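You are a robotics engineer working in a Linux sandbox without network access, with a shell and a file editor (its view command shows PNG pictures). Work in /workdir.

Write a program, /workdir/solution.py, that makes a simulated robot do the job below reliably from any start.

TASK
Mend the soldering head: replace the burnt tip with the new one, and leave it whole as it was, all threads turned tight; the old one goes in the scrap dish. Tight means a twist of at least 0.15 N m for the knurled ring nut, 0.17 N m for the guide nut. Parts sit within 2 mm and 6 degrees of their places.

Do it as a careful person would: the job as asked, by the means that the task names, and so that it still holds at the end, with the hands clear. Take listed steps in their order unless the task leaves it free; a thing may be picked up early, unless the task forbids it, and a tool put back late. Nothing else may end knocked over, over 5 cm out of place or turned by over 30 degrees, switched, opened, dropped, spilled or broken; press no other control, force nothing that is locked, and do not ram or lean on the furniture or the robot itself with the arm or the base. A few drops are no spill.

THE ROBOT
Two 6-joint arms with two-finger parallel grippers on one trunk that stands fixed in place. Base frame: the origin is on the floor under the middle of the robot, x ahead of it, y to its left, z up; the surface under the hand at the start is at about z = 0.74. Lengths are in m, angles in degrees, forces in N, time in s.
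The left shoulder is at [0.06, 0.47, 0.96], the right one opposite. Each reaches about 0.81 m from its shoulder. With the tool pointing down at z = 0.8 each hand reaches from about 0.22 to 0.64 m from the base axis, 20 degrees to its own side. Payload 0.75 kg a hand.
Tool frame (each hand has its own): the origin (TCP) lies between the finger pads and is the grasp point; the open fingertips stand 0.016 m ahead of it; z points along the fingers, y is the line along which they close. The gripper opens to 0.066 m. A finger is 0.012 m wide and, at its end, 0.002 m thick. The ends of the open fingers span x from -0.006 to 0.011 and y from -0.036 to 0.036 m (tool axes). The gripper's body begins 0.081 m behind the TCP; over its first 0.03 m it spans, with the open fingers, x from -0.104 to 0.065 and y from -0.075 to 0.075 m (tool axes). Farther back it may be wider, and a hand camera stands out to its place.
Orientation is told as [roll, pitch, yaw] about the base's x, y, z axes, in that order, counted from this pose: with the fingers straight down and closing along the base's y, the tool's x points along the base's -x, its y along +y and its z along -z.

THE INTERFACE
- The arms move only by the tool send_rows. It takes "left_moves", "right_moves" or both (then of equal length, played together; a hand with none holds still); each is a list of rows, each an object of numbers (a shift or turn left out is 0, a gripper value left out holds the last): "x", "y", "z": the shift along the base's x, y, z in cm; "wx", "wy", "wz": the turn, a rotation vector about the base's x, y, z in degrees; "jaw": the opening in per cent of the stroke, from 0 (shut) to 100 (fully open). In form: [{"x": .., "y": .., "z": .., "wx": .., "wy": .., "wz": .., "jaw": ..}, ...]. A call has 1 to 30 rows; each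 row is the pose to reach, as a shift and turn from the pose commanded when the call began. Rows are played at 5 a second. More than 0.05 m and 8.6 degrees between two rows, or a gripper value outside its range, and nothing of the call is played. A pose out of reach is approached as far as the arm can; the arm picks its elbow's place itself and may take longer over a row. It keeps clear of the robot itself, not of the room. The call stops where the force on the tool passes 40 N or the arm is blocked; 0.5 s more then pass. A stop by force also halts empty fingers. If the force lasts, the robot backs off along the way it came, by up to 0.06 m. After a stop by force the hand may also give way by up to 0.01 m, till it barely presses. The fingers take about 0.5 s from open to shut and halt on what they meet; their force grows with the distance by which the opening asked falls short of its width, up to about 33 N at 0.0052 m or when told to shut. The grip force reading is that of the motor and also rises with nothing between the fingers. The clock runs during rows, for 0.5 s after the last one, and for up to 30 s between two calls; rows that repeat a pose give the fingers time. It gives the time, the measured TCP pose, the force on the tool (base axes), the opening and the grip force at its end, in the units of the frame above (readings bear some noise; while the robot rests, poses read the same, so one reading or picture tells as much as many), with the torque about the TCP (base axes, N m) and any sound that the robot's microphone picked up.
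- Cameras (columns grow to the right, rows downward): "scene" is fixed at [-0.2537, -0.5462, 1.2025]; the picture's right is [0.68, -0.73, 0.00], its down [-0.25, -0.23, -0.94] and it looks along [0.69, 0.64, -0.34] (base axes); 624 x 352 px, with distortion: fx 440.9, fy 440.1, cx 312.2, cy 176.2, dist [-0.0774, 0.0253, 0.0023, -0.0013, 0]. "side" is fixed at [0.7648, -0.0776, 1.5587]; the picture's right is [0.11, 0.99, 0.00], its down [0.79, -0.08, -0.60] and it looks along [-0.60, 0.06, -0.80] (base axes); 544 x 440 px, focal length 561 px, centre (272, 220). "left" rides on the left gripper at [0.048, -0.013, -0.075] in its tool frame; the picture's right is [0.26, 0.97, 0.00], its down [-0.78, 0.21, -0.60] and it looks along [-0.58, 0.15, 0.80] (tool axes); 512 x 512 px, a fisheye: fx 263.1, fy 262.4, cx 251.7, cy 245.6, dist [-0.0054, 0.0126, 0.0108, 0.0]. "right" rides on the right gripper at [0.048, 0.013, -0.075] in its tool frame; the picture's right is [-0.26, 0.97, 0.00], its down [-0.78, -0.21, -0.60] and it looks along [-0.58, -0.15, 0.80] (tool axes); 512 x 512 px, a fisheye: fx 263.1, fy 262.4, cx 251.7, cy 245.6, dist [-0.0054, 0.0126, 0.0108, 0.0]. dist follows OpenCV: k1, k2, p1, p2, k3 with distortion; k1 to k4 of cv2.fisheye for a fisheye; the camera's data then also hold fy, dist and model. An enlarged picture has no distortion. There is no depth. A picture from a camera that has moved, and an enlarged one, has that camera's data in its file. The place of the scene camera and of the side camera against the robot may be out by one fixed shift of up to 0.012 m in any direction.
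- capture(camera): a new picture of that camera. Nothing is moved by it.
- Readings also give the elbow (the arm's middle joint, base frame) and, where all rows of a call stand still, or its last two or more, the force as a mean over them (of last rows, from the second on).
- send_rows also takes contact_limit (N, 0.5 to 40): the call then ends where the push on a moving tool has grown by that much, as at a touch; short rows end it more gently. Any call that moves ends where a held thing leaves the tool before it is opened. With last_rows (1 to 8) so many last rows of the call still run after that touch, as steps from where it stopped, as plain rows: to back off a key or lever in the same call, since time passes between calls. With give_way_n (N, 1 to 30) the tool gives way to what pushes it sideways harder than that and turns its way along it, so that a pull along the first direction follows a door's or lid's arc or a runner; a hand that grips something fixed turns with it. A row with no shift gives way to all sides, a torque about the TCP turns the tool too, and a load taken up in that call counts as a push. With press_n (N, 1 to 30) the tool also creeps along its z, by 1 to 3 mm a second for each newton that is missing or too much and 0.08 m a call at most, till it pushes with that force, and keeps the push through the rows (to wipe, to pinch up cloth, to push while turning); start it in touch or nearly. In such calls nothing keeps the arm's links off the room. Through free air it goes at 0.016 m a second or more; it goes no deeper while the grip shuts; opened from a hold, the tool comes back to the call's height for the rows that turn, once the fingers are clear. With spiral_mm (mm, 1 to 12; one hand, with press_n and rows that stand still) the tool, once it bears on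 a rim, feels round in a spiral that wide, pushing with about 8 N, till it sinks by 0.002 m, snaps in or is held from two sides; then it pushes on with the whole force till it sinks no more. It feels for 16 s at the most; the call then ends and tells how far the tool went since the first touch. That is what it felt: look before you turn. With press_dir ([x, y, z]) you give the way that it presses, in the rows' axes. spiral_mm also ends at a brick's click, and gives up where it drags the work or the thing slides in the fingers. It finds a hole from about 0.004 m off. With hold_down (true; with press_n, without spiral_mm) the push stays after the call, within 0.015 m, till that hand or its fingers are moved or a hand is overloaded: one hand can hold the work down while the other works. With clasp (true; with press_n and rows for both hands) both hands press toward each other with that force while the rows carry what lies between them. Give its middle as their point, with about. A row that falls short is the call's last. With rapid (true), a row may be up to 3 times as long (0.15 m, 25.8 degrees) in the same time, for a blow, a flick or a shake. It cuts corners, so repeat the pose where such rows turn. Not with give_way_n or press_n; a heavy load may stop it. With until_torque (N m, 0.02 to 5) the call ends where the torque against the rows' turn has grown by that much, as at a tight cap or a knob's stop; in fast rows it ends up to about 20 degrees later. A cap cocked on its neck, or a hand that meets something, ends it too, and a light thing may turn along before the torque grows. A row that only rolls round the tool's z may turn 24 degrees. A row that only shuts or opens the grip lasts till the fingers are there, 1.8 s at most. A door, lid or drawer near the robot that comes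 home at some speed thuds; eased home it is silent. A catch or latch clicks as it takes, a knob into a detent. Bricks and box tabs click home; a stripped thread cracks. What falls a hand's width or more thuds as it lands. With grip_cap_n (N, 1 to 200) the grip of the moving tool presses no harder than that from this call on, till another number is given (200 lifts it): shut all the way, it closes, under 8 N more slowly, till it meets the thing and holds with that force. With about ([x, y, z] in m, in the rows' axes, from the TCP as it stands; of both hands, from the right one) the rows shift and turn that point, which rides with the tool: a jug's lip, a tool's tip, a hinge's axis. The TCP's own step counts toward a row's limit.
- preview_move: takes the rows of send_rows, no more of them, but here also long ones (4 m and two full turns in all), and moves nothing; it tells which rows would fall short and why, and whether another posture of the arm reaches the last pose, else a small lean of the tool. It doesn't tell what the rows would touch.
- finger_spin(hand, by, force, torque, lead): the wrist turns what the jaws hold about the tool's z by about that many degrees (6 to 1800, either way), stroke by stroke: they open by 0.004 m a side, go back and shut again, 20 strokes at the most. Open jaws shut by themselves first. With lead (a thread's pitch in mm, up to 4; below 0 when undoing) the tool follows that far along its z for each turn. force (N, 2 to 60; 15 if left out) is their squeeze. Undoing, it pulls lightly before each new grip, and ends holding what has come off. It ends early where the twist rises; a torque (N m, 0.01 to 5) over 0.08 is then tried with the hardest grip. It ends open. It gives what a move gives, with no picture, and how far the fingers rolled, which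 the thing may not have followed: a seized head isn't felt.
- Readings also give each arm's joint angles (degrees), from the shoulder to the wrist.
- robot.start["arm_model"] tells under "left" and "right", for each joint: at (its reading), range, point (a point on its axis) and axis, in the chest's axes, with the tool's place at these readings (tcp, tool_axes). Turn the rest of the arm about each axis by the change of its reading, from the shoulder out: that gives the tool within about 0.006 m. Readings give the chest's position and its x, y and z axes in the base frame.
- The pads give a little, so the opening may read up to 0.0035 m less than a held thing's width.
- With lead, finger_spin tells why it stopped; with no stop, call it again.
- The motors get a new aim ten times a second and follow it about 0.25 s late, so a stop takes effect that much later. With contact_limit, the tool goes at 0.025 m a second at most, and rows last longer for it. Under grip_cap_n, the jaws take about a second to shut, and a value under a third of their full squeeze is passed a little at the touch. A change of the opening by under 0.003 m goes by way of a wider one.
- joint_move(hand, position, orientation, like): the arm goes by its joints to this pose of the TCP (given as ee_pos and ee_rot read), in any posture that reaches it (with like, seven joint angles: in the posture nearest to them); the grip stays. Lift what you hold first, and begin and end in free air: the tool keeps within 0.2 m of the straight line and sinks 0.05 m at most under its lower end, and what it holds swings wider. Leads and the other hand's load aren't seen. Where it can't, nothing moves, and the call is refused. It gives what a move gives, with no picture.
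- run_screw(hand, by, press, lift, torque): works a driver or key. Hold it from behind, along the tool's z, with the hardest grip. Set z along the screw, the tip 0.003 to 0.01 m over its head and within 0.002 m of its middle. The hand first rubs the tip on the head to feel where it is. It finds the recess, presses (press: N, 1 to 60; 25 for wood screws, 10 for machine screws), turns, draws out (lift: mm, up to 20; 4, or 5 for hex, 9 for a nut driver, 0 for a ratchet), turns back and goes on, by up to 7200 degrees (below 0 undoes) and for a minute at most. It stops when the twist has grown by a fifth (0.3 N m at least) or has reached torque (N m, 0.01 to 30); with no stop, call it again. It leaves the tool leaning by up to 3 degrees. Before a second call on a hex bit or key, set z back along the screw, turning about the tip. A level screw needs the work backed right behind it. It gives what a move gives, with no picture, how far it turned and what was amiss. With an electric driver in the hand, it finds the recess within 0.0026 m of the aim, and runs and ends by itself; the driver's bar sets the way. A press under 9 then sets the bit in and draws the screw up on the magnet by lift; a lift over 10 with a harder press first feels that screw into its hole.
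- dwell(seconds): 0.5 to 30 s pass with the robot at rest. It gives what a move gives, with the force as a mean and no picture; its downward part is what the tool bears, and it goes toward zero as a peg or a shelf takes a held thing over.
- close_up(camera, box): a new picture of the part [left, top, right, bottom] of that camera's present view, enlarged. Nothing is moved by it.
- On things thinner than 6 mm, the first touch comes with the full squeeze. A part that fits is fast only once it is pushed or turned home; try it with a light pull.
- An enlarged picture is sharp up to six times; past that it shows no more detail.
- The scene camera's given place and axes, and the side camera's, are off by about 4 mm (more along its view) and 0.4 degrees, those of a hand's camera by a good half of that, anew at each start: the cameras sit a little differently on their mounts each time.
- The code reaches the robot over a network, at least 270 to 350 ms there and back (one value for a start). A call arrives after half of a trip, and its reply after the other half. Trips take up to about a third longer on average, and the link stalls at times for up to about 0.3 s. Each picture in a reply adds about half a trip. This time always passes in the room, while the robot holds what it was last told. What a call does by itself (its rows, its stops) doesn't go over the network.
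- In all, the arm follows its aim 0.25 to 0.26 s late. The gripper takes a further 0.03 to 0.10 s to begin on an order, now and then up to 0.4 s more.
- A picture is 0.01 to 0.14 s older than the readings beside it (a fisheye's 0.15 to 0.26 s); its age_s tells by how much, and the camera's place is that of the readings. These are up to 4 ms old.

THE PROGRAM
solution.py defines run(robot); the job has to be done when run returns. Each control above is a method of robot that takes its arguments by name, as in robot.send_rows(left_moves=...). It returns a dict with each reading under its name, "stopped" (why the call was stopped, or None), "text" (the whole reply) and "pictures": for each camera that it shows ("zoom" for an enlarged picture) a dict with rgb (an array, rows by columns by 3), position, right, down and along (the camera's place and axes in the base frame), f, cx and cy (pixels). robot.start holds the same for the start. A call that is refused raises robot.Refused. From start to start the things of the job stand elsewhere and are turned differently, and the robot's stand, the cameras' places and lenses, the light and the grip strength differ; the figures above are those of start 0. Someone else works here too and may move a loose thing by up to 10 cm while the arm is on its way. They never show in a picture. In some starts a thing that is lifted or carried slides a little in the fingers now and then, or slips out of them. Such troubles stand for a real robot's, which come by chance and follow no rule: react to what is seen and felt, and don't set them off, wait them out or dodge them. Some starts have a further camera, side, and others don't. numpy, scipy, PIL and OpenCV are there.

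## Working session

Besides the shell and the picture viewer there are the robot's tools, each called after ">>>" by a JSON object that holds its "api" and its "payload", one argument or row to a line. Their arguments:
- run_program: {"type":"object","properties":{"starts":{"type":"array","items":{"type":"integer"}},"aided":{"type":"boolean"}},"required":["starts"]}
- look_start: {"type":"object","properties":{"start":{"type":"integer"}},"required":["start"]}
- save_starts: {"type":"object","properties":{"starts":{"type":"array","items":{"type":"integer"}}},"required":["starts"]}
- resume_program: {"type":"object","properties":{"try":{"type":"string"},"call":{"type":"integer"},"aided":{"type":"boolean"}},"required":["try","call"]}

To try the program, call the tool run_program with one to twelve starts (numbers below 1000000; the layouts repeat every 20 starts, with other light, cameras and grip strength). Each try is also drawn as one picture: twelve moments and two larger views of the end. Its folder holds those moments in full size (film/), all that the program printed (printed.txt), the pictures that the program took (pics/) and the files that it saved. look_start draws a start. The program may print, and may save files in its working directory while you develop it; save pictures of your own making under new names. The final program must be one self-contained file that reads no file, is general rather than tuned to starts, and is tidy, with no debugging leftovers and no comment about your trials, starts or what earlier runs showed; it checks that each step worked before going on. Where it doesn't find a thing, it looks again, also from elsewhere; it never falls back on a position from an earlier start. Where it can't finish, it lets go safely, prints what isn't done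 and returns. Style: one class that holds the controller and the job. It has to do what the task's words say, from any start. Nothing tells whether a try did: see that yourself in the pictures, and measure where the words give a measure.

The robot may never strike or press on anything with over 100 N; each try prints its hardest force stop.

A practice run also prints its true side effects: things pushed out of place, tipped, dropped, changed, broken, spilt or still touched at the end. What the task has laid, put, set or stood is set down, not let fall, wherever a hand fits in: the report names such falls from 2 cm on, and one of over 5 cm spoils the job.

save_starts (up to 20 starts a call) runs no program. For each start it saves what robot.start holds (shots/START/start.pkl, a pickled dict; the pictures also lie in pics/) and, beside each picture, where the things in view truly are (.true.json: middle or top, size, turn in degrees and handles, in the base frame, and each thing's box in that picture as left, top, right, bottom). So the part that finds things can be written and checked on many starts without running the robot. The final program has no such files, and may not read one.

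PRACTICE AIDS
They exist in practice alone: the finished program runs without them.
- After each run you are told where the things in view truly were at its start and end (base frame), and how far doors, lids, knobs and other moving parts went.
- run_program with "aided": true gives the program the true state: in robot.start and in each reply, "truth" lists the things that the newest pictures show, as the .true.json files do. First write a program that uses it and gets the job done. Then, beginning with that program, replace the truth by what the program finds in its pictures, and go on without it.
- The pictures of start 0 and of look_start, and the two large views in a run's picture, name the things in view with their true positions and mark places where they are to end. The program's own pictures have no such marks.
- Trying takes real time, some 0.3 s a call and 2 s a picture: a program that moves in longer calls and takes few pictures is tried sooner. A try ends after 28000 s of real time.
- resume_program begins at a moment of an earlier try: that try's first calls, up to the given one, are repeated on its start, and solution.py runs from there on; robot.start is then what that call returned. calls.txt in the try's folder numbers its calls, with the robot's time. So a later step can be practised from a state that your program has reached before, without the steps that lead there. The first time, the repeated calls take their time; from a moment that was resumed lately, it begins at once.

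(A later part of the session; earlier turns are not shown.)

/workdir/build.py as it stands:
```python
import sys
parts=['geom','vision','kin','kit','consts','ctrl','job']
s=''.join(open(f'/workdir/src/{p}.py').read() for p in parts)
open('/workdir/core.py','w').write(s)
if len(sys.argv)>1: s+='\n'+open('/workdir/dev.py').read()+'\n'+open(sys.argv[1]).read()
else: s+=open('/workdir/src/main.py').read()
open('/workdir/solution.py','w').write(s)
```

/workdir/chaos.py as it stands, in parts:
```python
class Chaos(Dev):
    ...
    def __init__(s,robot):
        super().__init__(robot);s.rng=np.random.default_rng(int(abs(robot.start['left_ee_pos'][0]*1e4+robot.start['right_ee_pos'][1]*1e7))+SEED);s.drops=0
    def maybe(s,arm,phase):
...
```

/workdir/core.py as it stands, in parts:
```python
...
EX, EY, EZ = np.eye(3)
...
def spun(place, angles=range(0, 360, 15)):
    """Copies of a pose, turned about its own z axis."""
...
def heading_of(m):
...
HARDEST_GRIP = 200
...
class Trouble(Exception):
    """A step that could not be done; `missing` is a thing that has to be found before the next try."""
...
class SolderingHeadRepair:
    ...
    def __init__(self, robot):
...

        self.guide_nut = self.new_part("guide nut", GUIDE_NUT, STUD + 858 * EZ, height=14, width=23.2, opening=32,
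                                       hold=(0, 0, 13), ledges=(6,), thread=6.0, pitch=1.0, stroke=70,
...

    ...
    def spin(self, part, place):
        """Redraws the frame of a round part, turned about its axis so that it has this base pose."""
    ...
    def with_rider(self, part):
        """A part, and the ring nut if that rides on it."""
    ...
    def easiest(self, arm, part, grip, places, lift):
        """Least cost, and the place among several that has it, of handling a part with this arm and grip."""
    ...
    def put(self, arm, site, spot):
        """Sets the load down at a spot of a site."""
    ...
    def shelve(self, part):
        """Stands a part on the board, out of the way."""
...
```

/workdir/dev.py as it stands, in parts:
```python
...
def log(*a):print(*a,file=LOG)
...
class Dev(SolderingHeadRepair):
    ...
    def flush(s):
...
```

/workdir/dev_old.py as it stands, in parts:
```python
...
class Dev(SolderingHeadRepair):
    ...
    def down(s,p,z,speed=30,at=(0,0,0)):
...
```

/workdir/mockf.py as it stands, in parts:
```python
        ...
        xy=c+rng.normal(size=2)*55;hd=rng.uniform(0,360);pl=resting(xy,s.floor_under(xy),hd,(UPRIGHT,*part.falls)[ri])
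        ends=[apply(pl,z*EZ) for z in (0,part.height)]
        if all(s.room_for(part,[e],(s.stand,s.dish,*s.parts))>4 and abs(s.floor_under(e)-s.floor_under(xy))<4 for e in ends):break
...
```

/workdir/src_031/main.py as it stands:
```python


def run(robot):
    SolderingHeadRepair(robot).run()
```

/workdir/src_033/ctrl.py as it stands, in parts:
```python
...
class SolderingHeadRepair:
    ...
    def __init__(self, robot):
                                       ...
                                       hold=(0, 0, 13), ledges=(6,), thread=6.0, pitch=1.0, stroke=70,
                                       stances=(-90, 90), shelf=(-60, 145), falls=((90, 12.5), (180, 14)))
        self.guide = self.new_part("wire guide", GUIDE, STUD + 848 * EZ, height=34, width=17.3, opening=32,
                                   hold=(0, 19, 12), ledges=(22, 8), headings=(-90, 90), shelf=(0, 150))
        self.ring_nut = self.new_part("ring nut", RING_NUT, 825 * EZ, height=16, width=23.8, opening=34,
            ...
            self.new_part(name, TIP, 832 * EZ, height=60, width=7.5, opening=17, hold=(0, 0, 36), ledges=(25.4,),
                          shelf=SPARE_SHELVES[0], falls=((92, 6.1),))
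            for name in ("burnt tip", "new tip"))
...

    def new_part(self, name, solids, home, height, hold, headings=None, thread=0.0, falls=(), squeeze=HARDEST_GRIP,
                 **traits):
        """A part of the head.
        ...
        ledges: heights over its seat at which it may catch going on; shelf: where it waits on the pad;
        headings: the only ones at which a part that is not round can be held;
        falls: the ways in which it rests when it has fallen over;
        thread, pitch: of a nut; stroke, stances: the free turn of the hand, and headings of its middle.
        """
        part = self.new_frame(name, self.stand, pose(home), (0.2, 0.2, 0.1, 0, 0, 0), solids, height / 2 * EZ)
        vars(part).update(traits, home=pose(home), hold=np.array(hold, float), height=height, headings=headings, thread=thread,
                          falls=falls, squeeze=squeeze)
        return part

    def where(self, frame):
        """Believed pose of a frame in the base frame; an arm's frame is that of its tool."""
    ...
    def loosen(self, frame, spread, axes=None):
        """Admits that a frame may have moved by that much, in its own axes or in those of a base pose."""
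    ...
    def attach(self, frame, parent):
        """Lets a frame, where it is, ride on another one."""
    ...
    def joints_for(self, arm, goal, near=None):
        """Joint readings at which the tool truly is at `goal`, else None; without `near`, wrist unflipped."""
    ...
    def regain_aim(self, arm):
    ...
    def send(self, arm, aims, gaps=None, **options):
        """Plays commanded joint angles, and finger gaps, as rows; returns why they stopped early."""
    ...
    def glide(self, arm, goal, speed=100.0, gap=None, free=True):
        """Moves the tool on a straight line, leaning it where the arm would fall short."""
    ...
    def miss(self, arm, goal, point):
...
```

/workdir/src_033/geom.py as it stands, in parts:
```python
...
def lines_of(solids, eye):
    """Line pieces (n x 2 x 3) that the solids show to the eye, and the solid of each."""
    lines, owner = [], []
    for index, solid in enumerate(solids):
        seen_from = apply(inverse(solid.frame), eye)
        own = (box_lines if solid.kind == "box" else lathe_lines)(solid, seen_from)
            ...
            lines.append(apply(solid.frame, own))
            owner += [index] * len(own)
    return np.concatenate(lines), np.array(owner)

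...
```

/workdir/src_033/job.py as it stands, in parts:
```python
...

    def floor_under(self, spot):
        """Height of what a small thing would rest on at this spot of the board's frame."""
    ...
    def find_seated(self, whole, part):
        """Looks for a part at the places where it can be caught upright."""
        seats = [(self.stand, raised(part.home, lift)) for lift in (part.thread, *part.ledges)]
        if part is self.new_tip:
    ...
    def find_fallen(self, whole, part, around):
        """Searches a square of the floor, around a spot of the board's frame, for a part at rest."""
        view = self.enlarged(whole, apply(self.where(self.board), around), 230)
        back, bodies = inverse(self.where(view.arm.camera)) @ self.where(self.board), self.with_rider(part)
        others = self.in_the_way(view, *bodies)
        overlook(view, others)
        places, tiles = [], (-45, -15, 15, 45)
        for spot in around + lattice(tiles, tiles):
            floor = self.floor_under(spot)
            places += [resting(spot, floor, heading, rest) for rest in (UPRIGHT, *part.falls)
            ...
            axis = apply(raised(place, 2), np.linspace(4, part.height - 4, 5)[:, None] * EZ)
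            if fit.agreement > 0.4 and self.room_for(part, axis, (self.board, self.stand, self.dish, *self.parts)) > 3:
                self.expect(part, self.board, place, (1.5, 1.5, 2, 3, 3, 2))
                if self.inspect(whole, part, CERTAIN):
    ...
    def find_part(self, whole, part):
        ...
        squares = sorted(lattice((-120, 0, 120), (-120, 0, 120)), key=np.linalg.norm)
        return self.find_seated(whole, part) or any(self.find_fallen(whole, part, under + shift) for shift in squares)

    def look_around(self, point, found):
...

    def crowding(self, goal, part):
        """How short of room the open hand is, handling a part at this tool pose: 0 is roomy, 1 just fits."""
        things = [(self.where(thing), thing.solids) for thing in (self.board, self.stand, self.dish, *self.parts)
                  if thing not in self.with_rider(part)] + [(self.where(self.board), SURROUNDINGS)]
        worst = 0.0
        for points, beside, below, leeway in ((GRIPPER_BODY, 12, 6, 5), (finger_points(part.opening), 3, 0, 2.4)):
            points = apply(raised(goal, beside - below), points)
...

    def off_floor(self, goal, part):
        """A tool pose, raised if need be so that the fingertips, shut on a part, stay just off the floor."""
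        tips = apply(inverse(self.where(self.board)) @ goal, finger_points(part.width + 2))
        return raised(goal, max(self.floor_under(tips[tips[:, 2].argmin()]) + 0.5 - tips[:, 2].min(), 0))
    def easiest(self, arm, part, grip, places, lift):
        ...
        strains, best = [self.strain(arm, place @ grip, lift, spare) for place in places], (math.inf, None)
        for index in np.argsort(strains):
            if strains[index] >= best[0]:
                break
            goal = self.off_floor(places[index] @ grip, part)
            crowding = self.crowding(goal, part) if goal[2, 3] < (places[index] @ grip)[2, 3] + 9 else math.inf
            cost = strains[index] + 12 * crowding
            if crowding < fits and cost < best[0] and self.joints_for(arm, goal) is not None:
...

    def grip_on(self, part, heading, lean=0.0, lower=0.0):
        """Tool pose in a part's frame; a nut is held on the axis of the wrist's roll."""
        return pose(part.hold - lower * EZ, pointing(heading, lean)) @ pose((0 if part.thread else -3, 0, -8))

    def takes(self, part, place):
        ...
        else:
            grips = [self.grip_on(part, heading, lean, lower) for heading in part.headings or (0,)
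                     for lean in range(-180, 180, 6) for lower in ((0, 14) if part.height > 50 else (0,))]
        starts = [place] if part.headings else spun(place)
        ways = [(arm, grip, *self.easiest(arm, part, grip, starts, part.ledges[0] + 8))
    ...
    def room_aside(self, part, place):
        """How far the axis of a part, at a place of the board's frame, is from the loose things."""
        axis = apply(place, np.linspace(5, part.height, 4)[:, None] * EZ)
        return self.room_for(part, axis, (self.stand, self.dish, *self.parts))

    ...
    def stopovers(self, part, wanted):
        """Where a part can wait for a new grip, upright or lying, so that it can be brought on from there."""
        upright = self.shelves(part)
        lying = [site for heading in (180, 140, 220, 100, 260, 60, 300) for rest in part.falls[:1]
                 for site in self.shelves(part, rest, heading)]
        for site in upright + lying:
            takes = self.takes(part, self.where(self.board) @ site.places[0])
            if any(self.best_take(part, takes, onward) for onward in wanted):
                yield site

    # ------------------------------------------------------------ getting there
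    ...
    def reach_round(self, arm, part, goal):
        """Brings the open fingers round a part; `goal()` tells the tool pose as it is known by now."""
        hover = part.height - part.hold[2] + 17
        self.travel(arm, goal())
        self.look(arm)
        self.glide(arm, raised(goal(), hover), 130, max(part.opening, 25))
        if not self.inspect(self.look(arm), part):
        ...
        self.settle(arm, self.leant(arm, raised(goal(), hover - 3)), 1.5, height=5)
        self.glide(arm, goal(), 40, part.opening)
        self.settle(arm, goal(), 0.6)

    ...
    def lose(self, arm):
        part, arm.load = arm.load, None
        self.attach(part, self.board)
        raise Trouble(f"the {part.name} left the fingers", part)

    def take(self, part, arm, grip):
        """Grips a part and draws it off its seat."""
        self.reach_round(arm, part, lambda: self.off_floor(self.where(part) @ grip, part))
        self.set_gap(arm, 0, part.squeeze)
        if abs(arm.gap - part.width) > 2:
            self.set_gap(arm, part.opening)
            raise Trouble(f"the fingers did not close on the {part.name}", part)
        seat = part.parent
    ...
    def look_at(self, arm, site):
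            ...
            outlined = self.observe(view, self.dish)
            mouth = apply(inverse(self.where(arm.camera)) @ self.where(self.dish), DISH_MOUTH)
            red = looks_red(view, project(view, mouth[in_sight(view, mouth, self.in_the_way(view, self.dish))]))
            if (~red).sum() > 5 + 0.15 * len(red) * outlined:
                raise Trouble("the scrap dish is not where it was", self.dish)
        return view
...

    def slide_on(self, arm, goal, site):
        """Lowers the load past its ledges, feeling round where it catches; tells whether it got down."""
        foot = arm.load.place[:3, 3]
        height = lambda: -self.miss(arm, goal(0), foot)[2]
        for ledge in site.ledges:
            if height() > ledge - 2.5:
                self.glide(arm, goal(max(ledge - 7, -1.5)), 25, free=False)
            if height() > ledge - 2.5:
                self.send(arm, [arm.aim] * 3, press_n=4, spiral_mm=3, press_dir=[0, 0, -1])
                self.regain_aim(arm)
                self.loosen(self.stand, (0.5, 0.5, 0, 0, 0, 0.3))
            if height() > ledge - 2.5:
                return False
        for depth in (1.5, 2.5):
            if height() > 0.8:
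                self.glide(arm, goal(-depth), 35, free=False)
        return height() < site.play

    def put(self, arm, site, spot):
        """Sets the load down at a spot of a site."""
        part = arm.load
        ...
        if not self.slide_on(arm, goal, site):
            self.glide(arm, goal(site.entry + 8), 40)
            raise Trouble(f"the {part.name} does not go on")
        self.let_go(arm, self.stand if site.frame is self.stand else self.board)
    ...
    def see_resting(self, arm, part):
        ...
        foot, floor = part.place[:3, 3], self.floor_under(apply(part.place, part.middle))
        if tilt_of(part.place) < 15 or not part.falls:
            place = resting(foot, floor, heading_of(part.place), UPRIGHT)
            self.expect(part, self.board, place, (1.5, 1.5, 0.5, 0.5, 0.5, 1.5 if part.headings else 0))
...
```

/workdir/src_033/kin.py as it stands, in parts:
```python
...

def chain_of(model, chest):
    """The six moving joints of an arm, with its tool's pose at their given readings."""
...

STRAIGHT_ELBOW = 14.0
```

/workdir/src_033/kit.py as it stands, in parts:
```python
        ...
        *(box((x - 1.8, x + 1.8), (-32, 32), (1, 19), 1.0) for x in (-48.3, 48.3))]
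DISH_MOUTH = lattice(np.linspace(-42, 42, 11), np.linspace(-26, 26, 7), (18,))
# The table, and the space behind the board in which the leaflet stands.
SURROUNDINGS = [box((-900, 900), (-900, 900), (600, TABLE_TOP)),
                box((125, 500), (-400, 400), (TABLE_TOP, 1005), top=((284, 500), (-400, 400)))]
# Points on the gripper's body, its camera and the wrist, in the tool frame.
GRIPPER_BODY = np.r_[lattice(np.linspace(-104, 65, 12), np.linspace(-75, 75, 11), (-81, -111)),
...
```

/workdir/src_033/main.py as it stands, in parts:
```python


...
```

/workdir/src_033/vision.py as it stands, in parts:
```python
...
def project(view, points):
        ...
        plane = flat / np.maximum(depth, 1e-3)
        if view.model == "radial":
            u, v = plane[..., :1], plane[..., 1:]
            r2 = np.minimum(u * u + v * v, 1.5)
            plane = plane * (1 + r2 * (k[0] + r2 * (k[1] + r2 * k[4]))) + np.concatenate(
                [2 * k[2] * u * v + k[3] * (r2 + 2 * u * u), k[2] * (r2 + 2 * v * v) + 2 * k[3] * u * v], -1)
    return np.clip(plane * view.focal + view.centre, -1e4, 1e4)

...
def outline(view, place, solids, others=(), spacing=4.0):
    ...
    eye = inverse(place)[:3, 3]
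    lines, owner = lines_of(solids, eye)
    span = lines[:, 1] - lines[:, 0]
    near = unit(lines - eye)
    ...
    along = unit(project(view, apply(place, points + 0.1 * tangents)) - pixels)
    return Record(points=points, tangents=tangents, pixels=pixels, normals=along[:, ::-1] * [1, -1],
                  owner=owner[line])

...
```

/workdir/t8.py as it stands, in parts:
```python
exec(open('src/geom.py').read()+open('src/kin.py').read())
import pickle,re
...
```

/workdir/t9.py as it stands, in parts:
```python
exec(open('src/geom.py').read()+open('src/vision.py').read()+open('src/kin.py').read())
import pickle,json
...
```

```bash
cd /workdir; cat > /tmp/p.py <<'E'
import re
def sub(f,a,b,n=1):
    s=open(f).read();assert s.count(a)>=1,(f,a);assert n==0 or s.count(a)==n,(f,a,s.count(a));open(f,'w').write(s.replace(a,b))
J,C,K='src/job.py','src/ctrl.py','src/kit.py'
# dish
sub(K,"DISH_MOUTH = lattice(np.linspace(-42, 42, 11), np.linspace(-26, 26, 7), (18,))","DISH_MOUTH = lattice(range(-42, 43, 2), range(-26, 27, 2), (18,))")
sub(K,"""# The table, and the space behind the board in which the leaflet stands.
SURROUNDINGS = [box((-900, 900), (-900, 900), (600, TABLE_TOP)),
                box((125, 500), (-400, 400), (TABLE_TOP, 1005), top=((284, 500), (-400, 400)))]""",
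"""# The table, and the space behind the board in which the leaflet stands.
LEAFLET_FRONT = 125.0
SURROUNDINGS = [box((-900, 900), (-900, 900), (600, TABLE_TOP)),
                box((LEAFLET_FRONT, 500), (-400, 400), (TABLE_TOP, 1005), top=((284, 500), (-400, 400)))]""")
sub(J,"""            mouth = apply(inverse(self.where(arm.camera)) @ self.where(self.dish), DISH_MOUTH)
            red = looks_red(view, project(view, mouth[in_sight(view, mouth, self.in_the_way(view, self.dish))]))
            if (~red).sum() > 5 + 0.15 * len(red) * outlined:
""","""            if len(self.not_red_in_dish(view)) > (0.2 if outlined else 0.065) * len(DISH_MOUTH):
""")
sub(J,'''    def floor_under(self, spot):''','''    def not_red_in_dish(self, view, *sought):
        """The points of the dish's mouth that are in sight and yet do not look red."""
        mouth = apply(inverse(self.where(view.arm.camera)) @ self.where(self.dish), DISH_MOUTH)
        seen = in_sight(view, mouth, self.in_the_way(view, self.dish, *sought))
        return DISH_MOUTH[seen[~looks_red(view, project(view, mouth[seen]))]]

    def find_in_dish(self, view, tip):
        """Looks into the dish, from right over it, for a patch of a tip's size."""
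        eye = apply(inverse(self.where(self.dish)), self.where(view.arm.camera)[:3, 3])
        patch = self.not_red_in_dish(view, tip) if np.linalg.norm(eye[:2]) < 130 and self.find_dish(view) else ()
        if not 0.035 < len(patch) / len(DISH_MOUTH) < 0.16:
            return False
        lying = resting(patch.mean(0), 4, 0, tip.falls[0]) @ pose(-tip.middle)
        self.expect(tip, self.board, self.dish.place @ lying, (5, 5, 1, 1, 1, 45))
        return True

    def floor_under(self, spot):''')
sub(J,"""        return self.find_seated(whole, part) or any(self.find_fallen(whole, part, under + shift) for shift in squares)
""","""        return (part is self.old_tip and self.find_in_dish(whole, part) or self.find_seated(whole, part)
                or any(self.find_fallen(whole, part, under + shift) for shift in squares))
""")
sub(J,"for lift in (part.thread, *part.ledges)]","for lift in (part.thread, *part.ledges[1:])]")
sub(J,'''        view = self.enlarged(whole, apply(self.where(self.board), around), 230)
''','''        tiles = [spot for spot in around + lattice(TILES, TILES) if spot[0] < LEAFLET_FRONT + 5]
        if not tiles:
            return False
        view = self.enlarged(whole, apply(self.where(self.board), around), 230)
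''')
sub(J,'''        places, tiles = [], (-45, -15, 15, 45)
        for spot in around + lattice(tiles, tiles):
''','''        places = []
        for spot in tiles:
''')
sub(J,"lattice(TILES, TILES)","lattice(range(-45, 46, 30), range(-45, 46, 30))")
sub(J,'''        tiles = [spot for spot in around + lattice(range(-45, 46, 30), range(-45, 46, 30)) if spot[0] < LEAFLET_FRONT + 5]
        if not tiles:
''','''        tiles = around + lattice(range(-45, 46, 30), range(-45, 46, 30))
        tiles = tiles[tiles[:, 0] < LEAFLET_FRONT]
        if not len(tiles):
''')
sub(J,'''            if fit.agreement > 0.4 and self.room_for(part, axis, (self.board, self.stand, self.dish, *self.parts)) > 3:
''','''            free = self.room_for(part, axis, (self.board, self.stand, self.dish, *self.parts)) > 3
            if fit.agreement > 0.4 and free and axis[:, 0].mean() < LEAFLET_FRONT:
''')
# sliding on
sub(J,'''    def slide_on(self, arm, goal, site):
        """Lowers the load past its ledges, feeling round where it catches; tells whether it got down."""
        foot = arm.load.place[:3, 3]
        height = lambda: -self.miss(arm, goal(0), foot)[2]
        for ledge in site.ledges:
            if height() > ledge - 2.5:
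                self.glide(arm, goal(max(ledge - 7, -1.5)), 25, free=False)
            if height() > ledge - 2.5:
                self.send(arm, [arm.aim] * 3, press_n=4, spiral_mm=3, press_dir=[0, 0, -1])
                self.regain_aim(arm)
                self.loosen(self.stand, (0.5, 0.5, 0, 0, 0, 0.3))
            if height() > ledge - 2.5:
                return False
''','''    def slide_on(self, arm, goal, site):
        """Lowers the load past its ledges; tells whether it got down.

        Where it catches, it is slid back over the middle, still pressing, and then feels round in a spiral.
        """
        foot = arm.load.place[:3, 3]
        height = lambda: -self.miss(arm, goal(0), foot)[2]
        for ledge in site.ledges:
            if height() > ledge - 2.5:
                self.glide(arm, goal(max(ledge - 7, -1.5)), 25, free=False)
            if height() > ledge - 2.5:
                centred = self.joints_for(arm, goal(height()), arm.joints)
                self.send(arm, [] if centred is None else [arm.aim + centred - arm.joints])
            if height() > ledge - 2.5:
                self.send(arm, [arm.aim] * 3, press_n=4, spiral_mm=3, press_dir=[0, 0, -1])
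                self.regain_aim(arm)
                self.loosen(self.stand, (0.5, 0.5, 0, 0, 0, 0.3))
            if height() > ledge - 2.5 or np.linalg.norm(self.miss(arm, goal(0), foot)[:2]) > 5:
                return False
''')
sub(J,"            self.glide(arm, goal(site.entry + 8), 40)\n","            self.glide(arm, raised(self.where(arm), 35), 40)\n")
# crosswise grip
sub(J,'''    def crowding(self, goal, part):
        """How short of room the open hand is, handling a part at this tool pose: 0 is roomy, 1 just fits."""
''','''    def gaps_for(self, part, grip):
        """Finger gaps on a part and round it, for a tool pose in its frame."""
        return np.array([part.width, part.opening]) + part.oblong * (abs(grip[1, 1]) > 0.7)

    def crowding(self, goal, part, gap):
        """How short of room the open hand is, handling a part at this tool pose: 0 is roomy, 1 just fits."""
''')
sub(J,"(finger_points(part.opening), 3, 0, 2.4)","(finger_points(gap), 3, 0, 2.4)")
sub(J,'''    def off_floor(self, goal, part):''','''    def off_floor(self, goal, width):''')
sub(J,"finger_points(part.width + 2))","finger_points(width + 2))")
sub(J,'''        for index in np.argsort(strains):
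            if strains[index] >= best[0]:
                break
            goal = self.off_floor(places[index] @ grip, part)
            crowding = self.crowding(goal, part) if goal[2, 3] < (places[index] @ grip)[2, 3] + 9 else math.inf
''','''        width, opening = self.gaps_for(part, grip)
        for index in np.argsort(strains):
            if strains[index] >= best[0]:
                break
            goal = self.off_floor(places[index] @ grip, width)
            crowding = self.crowding(goal, part, opening) if goal[2, 3] < (places[index] @ grip)[2, 3] + 9 else math.inf
''')
sub(J,'''    def grip_on(self, part, heading, lean=0.0, lower=0.0):''','''    def grip_on(self, part, heading, lean=0.0, shift=(0, 0, 0)):''')
sub(J,"pose(part.hold - lower * EZ, pointing","pose(part.hold + shift, pointing")
sub(J,'''            grips = [self.grip_on(part, heading, lean, lower) for heading in part.headings or (0,)
                     for lean in range(-180, 180, 6) for lower in ((0, 14) if part.height > 50 else (0,))]
''','''            grips = [self.grip_on(part, heading, lean, shift) for heading in ((0, 180) if part.headings else (0,))
                     for lean in range(-180, 180, 6) for shift in part.shifts]
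''')
sub(J,'''        axis = apply(place, np.linspace(5, part.height, 4)[:, None] * EZ)
        return self.room_for(part, axis,''','''        axis = apply(place, lattice((0,), (0, part.hold[1]), np.linspace(5, part.height, 4)))
        return self.room_for(part, axis,''')
sub(J,'''        upright = self.shelves(part)
        lying = [site for heading in (180, 140, 220, 100, 260, 60, 300) for rest in part.falls[:1]
                 for site in self.shelves(part, rest, heading)]
        for site in upright + lying:
            takes = self.takes(part, self.where(self.board) @ site.places[0])
            if any(self.best_take(part, takes, onward) for onward in wanted):
                yield site
''','''        rest = UPRIGHT if part.headings else part.falls[0]
        turned = [site for heading in (180, 135, 225, 90, 270, 45, 315) for site in self.shelves(part, rest, heading)]
        for site in self.shelves(part) + turned:
            takes = self.takes(part, self.where(self.board) @ site.places[0])
            if any(self.best_take(part, takes, onward) for onward in wanted):
                yield site
''')
sub(J,'''        hover = part.height - part.hold[2] + 17
''','''        hover, opening = part.height - part.hold[2] + 17, self.gaps_for(part, inverse(self.where(part)) @ goal())[1]
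''')
sub(J,"130, max(part.opening, 25))","130, max(opening, 25))")
sub(J,"        self.glide(arm, goal(), 40, part.opening)\n","        self.glide(arm, goal(), 40, opening)\n")
sub(J,'''        self.reach_round(arm, part, lambda: self.off_floor(self.where(part) @ grip, part))
        self.set_gap(arm, 0, part.squeeze)
        if abs(arm.gap - part.width) > 2:
            self.set_gap(arm, part.opening)
''','''        width, opening = self.gaps_for(part, grip)
        self.reach_round(arm, part, lambda: self.off_floor(self.where(part) @ grip, width))
        self.set_gap(arm, 0, part.squeeze)
        if abs(arm.gap - width) > 2:
            self.set_gap(arm, opening)
''')
sub(J,'''        part, arm.load = arm.load, None
        self.attach(part, support)
        self.set_gap(arm, part.opening)
''','''        part, arm.load = arm.load, None
        opening = self.gaps_for(part, inverse(part.place))[1]
        self.attach(part, support)
        self.set_gap(arm, opening)
''')
sub(J,"        if tilt_of(part.place) < 15 or not part.falls:\n","        if tilt_of(part.place) < 15:\n")
sub(C,"falls=((90, 12.5), (180, 14)))","falls=((90, 12.5), (44, 4.8), (180, 14)))")
sub(C,"""headings=(-90, 90), shelf=(0, 150))""","""headings=(-90, 90), oblong=26, shelf=(0, 150),
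                                   falls=((90, 9), (-90, 9)), shifts=((0, -9, -3.5),))""")
sub(C,"shelf=SPARE_SHELVES[0], falls=((92, 6.1),))","shelf=SPARE_SHELVES[0], falls=((92, 6.1),), shifts=((0, 0, 0), (0, 0, -14)))")
sub(C,'''    def new_part(self, name, solids, home, height, hold, headings=None, thread=0.0, falls=(), squeeze=HARDEST_GRIP,
                 **traits):''','''    def new_part(self, name, solids, home, height, hold, **traits):''')
sub(C,'''        headings: the only ones at which a part that is not round can be held;
        falls: the ways in which it rests when it has fallen over;
''','''        headings, oblong: those at which a part that is not round is held, and how much wider it is crosswise;
        falls, shifts: the ways in which it rests when it has fallen over, and how far from `hold` it is then taken;
''')
sub(C,'''        vars(part).update(traits, home=pose(home), hold=np.array(hold, float), height=height, headings=headings, thread=thread,
                          falls=falls, squeeze=squeeze)
''','''        vars(part).update(headings=None, oblong=0, thread=0.0, shifts=((0, 0, 0),), squeeze=HARDEST_GRIP)
        vars(part).update(traits, home=pose(home), hold=np.array(hold, float), height=height)
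''')
# unused code
V,G='src/vision.py','src/geom.py'
sub(V,'''        if view.model == "radial":
            u, v = plane[..., :1], plane[..., 1:]
            r2 = np.minimum(u * u + v * v, 1.5)
            plane = plane * (1 + r2 * (k[0] + r2 * (k[1] + r2 * k[4]))) + np.concatenate(
                [2 * k[2] * u * v + k[3] * (r2 + 2 * u * u), k[2] * (r2 + 2 * v * v) + 2 * k[3] * u * v], -1)
''','')
sub(V,"    lines, owner = lines_of(solids, eye)\n","    lines = lines_of(solids, eye)\n")
sub(V,'''normals=along[:, ::-1] * [1, -1],
                  owner=owner[line])''','''normals=along[:, ::-1] * [1, -1])''')
sub(G,'''    """Line pieces (n x 2 x 3) that the solids show to the eye, and the solid of each."""
    lines, owner = [], []
    for index, solid in enumerate(solids):
''','''    """Line pieces (n x 2 x 3) that the solids show to the eye."""
    lines = []
    for solid in solids:
''')
sub(G,'''            owner += [index] * len(own)
    return np.concatenate(lines), np.array(owner)''','''    return np.concatenate(lines)''')
sub('src/kin.py','''

STRAIGHT_ELBOW = 14.0
''','')
sub('src/kin.py','''def chain_of(''','''STRAIGHT_ELBOW = 14.0


def chain_of(''')
E
python /tmp/p.py; sed -i 's/def crowding(s,goal,part)/XX/' dev.py; export OMP_NUM_THREADS=1; python -u mock.py "[0,3,11]" 2>&1 | tail -30; python -u mockf.py guide 1 1 6 2>&1 | cut -c1-250
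```

```text
L 0 [0.35, 0.04] [0.375, -0.234, 0.758] 52.0
  scrap the burnt tip                    calls  23 clear 1.6 stand@143 [('right', 35)] [ 60.  42. 123.  10. 102.  24.] 1s
  fit the new tip                        calls  23 clear 1.6 stand@176 [('right', 6)] [60. 51. 93. 10. 98. 24.] 1s
The head is whole again with its new tip.
  calls 352 t 658
L 3 [0.35, 0.24] [0.409, -0.041, 0.758] 127.0
  scrap the burnt tip                    calls  22 clear 1.7 stand@141 [('left', 35)] [ 56.  49. 143.   3. 114.   6.] 1s
  fit the new tip                        calls  23 clear 1.6 stand@174 [('left', 0)] [ 56.  48. 111.   2.  95.   7.] 1s
The head is whole again with its new tip.
  calls 352 t 652
L 11 [0.45, 0.09] [0.405, -0.095, 0.758] -90.0
  scrap the burnt tip                    calls  22 clear 1.7 stand@141 [('left', 25)] [ 62.  54. 111.  26.  86.  95.] 1s
  fit the new tip                        calls  24 clear 1.7 stand@175 [('right', 35)] [62. 52. 91. 18. 90. 29.] 1s
The head is whole again with its new tip.
  calls 354 t 662
L9 [ 50. 175.] 298 floor 748 FAIL no arm can take the wire guide 0s
L5 [  30. -111.] 284 floor 748 FAIL no arm can take the wire guide 0s
L2 [ 33. -68.] 145 floor 762 FAIL no arm can take the wire guide 6s
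L18 [-14. -70.] 101 floor 762 FAIL no arm can take the wire guide 0s
L9 [  55. -219.] 261 floor 748 ok 0s r L54 t36 s0 -> stand [  0. -70.] tilt0 t54;
L5 [-23. 162.] 349 floor 751 ok 0s l L60 t30 s-0 -> stand [  0. -70.] tilt0 t60;
```

```bash
cd /workdir; export OMP_NUM_THREADS=1; sed -i 's/ends=\[apply(pl,z\*EZ) for z in (0,part.height)\]/ends=[apply(pl,z*EZ) for z in (0,part.height)]+([apply(pl,e) for e in ((0,-12,0),(0,32,0),(0,32,34),(0,66,48),(0,40,58))] if part.headings else [])/' mockf.py; (python -u mockf.py guide 1 2 14 2>&1 | cut -c1-250) & (python -u mockf.py guide 2 3 14 2>&1 | cut -c1-250); wait
```

```text
L16 [-134.   -4.] 181 floor 740 ok 0s l L54 t36 s0 -> stand [  0. -70.] tilt0 t54;
L8 [ -6. 108.] 4 floor 748 ok 0s l L60 t30 s0 -> stand [  0. -70.] tilt0 t60;
L12 [ 10. 212.] 161 floor 751 FAIL no arm can take the wire guide 4s
L5 [  60. -147.] 31 floor 748 FAIL no arm can take the wire guide 0s
L14 [  24. -141.] 8 floor 748 FAIL no arm can take the wire guide 0s
L8 [ -26. -143.] 126 floor 748 FAIL no arm can take the wire guide 8s
L9 [144. 128.] 247 floor 740 FAIL no arm can take the wire guide 0s
L0 [  15. -134.] 217 floor 748 FAIL no arm can take the wire guide 0s
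L11 [ 74. 121.] 228 floor 748 FAIL no arm can take the wire guide 4s
L13 [-119.  -77.] 135 floor 740 FAIL no arm can take the wire guide 6s
L4 [-53. 171.] 317 floor 751 FAIL no arm can take the wire guide 0s
L10 [-142.  -39.] 163 floor 740 ok 0s r L66 t24 s0 -> stand [  0. -70.] tilt0 t66;
L8 [ 168. -101.] 17 floor 740 FAIL no arm can take the wire guide 0s
L10 [-22. 222.] 147 floor 748 FAIL no arm can take the wire guide 6s
L16 [-156.  -14.] 79 floor 740 ok 1s l L48 t42 s-0 -> board [  0. 150.] tilt0 t48; l L0 t0 s0 -> stand [  0. -70.] tilt0 t0;
L7 [ 32. 182.] 99 floor 751 FAIL no arm can take the wire guide 0s
L10 [ 16. 137.] 74 floor 751 FAIL no arm can take the wire guide 6s
L0 [  7. 144.] 327 floor 751 FAIL no arm can take the wire guide 7s
L1 [140.  12.] 173 floor 740 FAIL no arm can take the wire guide 0s
L1 [ -19. -103.] 203 floor 748 FAIL no arm can take the wire guide 0s
L14 [ 26. 285.] 53 floor 740 ok 4s l L60 t30 s-0 -> board [  0. 150.] tilt0 t60; l L0 t0 s0 -> stand [  0. -70.] tilt0 t0;
L2 [ -35. -123.] 241 floor 748 FAIL no arm can take the wire guide 6s
L3 [ -1. 212.] 49 floor 751 ok 0s l L60 t30 s-0 -> stand [  0. -70.] tilt0 t60;
L14 [  11. -126.] 251 floor 748 FAIL no arm can take the wire guide 4s
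L7 [ 41. 216.] 69 floor 748 ok 4s l L54 t36 s-0 -> board [ -70. -125.] tilt0 t54; l L6 t6 s0 -> stand [  0. -70.] tilt0 t6;
L10 [ -1. 198.] 55 floor 751 ok 1s l L42 t48 s0 -> board [-28. 125.] tilt0 t42; l L3 t3 s0 -> stand [  0. -70.] tilt0 t3;
L9 [ -27. -131.] 88 floor 748 FAIL no arm can take the wire guide 6s
L7 [-168.  -26.] 107 floor 740 ok 3s l L54 t36 s-0 -> board [ -70. -125.] tilt0 t54; l L6 t6 s0 -> stand [  0. -70.] tilt0 t6;
```

```bash
cd /workdir; cat > chaos2.py <<'E'
class Chaos(Dev):
    crosswise=False
    def __init__(s,robot):
        super().__init__(robot);s.rng=np.random.default_rng(int(abs(robot.start['left_ee_pos'][0]*1e4+robot.start['right_ee_pos'][1]*1e7))+SEED);s.done=set()
        s.chosen=set(s.rng.choice(['new tip','sleeve','wire guide','guide nut','burnt tip'],2,replace=False,p=[.25,.25,.25,.17,.08]))
    def lay(s,part):
        if part.name in s.done or part.name not in s.chosen:return
        s.done.add(part.name);place=s.where(part)
        grips=[s.grip_on(part,h,l,part.shifts[0]) for h in((0,180) if part.headings else(0,)) for l in range(-60,61,6)]
        starts=[place] if part.headings else spun(place)
        ways=[(a,g,*s.easiest(a,part,g,starts,part.ledges[0]+8)) for a in s.arms for g in grips]
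        takes=[Record(arm=a,grip=g,cost=c,start=st) for a,g,c,st in ways if c<math.inf]
        for _ in range(60):
            xy=np.array([s.rng.uniform(-90,70),s.rng.uniform(-250,230)]);pl=resting(xy,s.floor_under(xy),s.rng.uniform(0,360),part.falls[0])
            pts=apply(pl,lattice((0,),(-12,32,66) if part.headings else(0,),np.linspace(0,58 if part.headings else part.height,5)))
            if s.room_for(part,pts,(s.stand,s.dish,*s.parts))<22 or any(abs(s.floor_under(p)-s.floor_under(xy))>1 for p in pts):continue
            site=Record(frame=s.board,places=[pl] if part.headings else spun(pl@pose(-part.middle),(0,180)),ledges=(),across=2.0,play=6,entry=9*(len(s.with_rider(part))-1))
            if not part.headings:site.places=spun(pl,(0,180))
            take=s.best_take(part,takes,site)
            if take:break
        else:
            log('LAY none',part.name);return
        log('LAY',s.robot.n,part.name,xy,heading_of(pl@pose(turn=-90*EY)));print('LAY',part.name)
        s.spin(part,take.start);s.take(part,take.arm,take.grip)
        spot=s.easiest(take.arm,part,inverse(part.place),[s.where(s.board)@p for p in site.places],site.entry+4)[1]
        s.put(take.arm,site,inverse(s.where(s.board))@(spot if spot is not None else s.where(s.board)@site.places[0]))
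        log('LAID',s.robot.n,part.name)
        raise Trouble('laid down',part)
    def fit(s,part):s.lay(part);super().fit(part)
    def scrap(s,part):s.shelve(s.sleeve);s.lay(part);super().scrap(part)
SEED=1
def run(robot):
    s=Chaos(robot);s.run();s.flush()
E
python build.py chaos2.py; python -c "import solution"; cp -r src src_034
```

```text
(no output)
```

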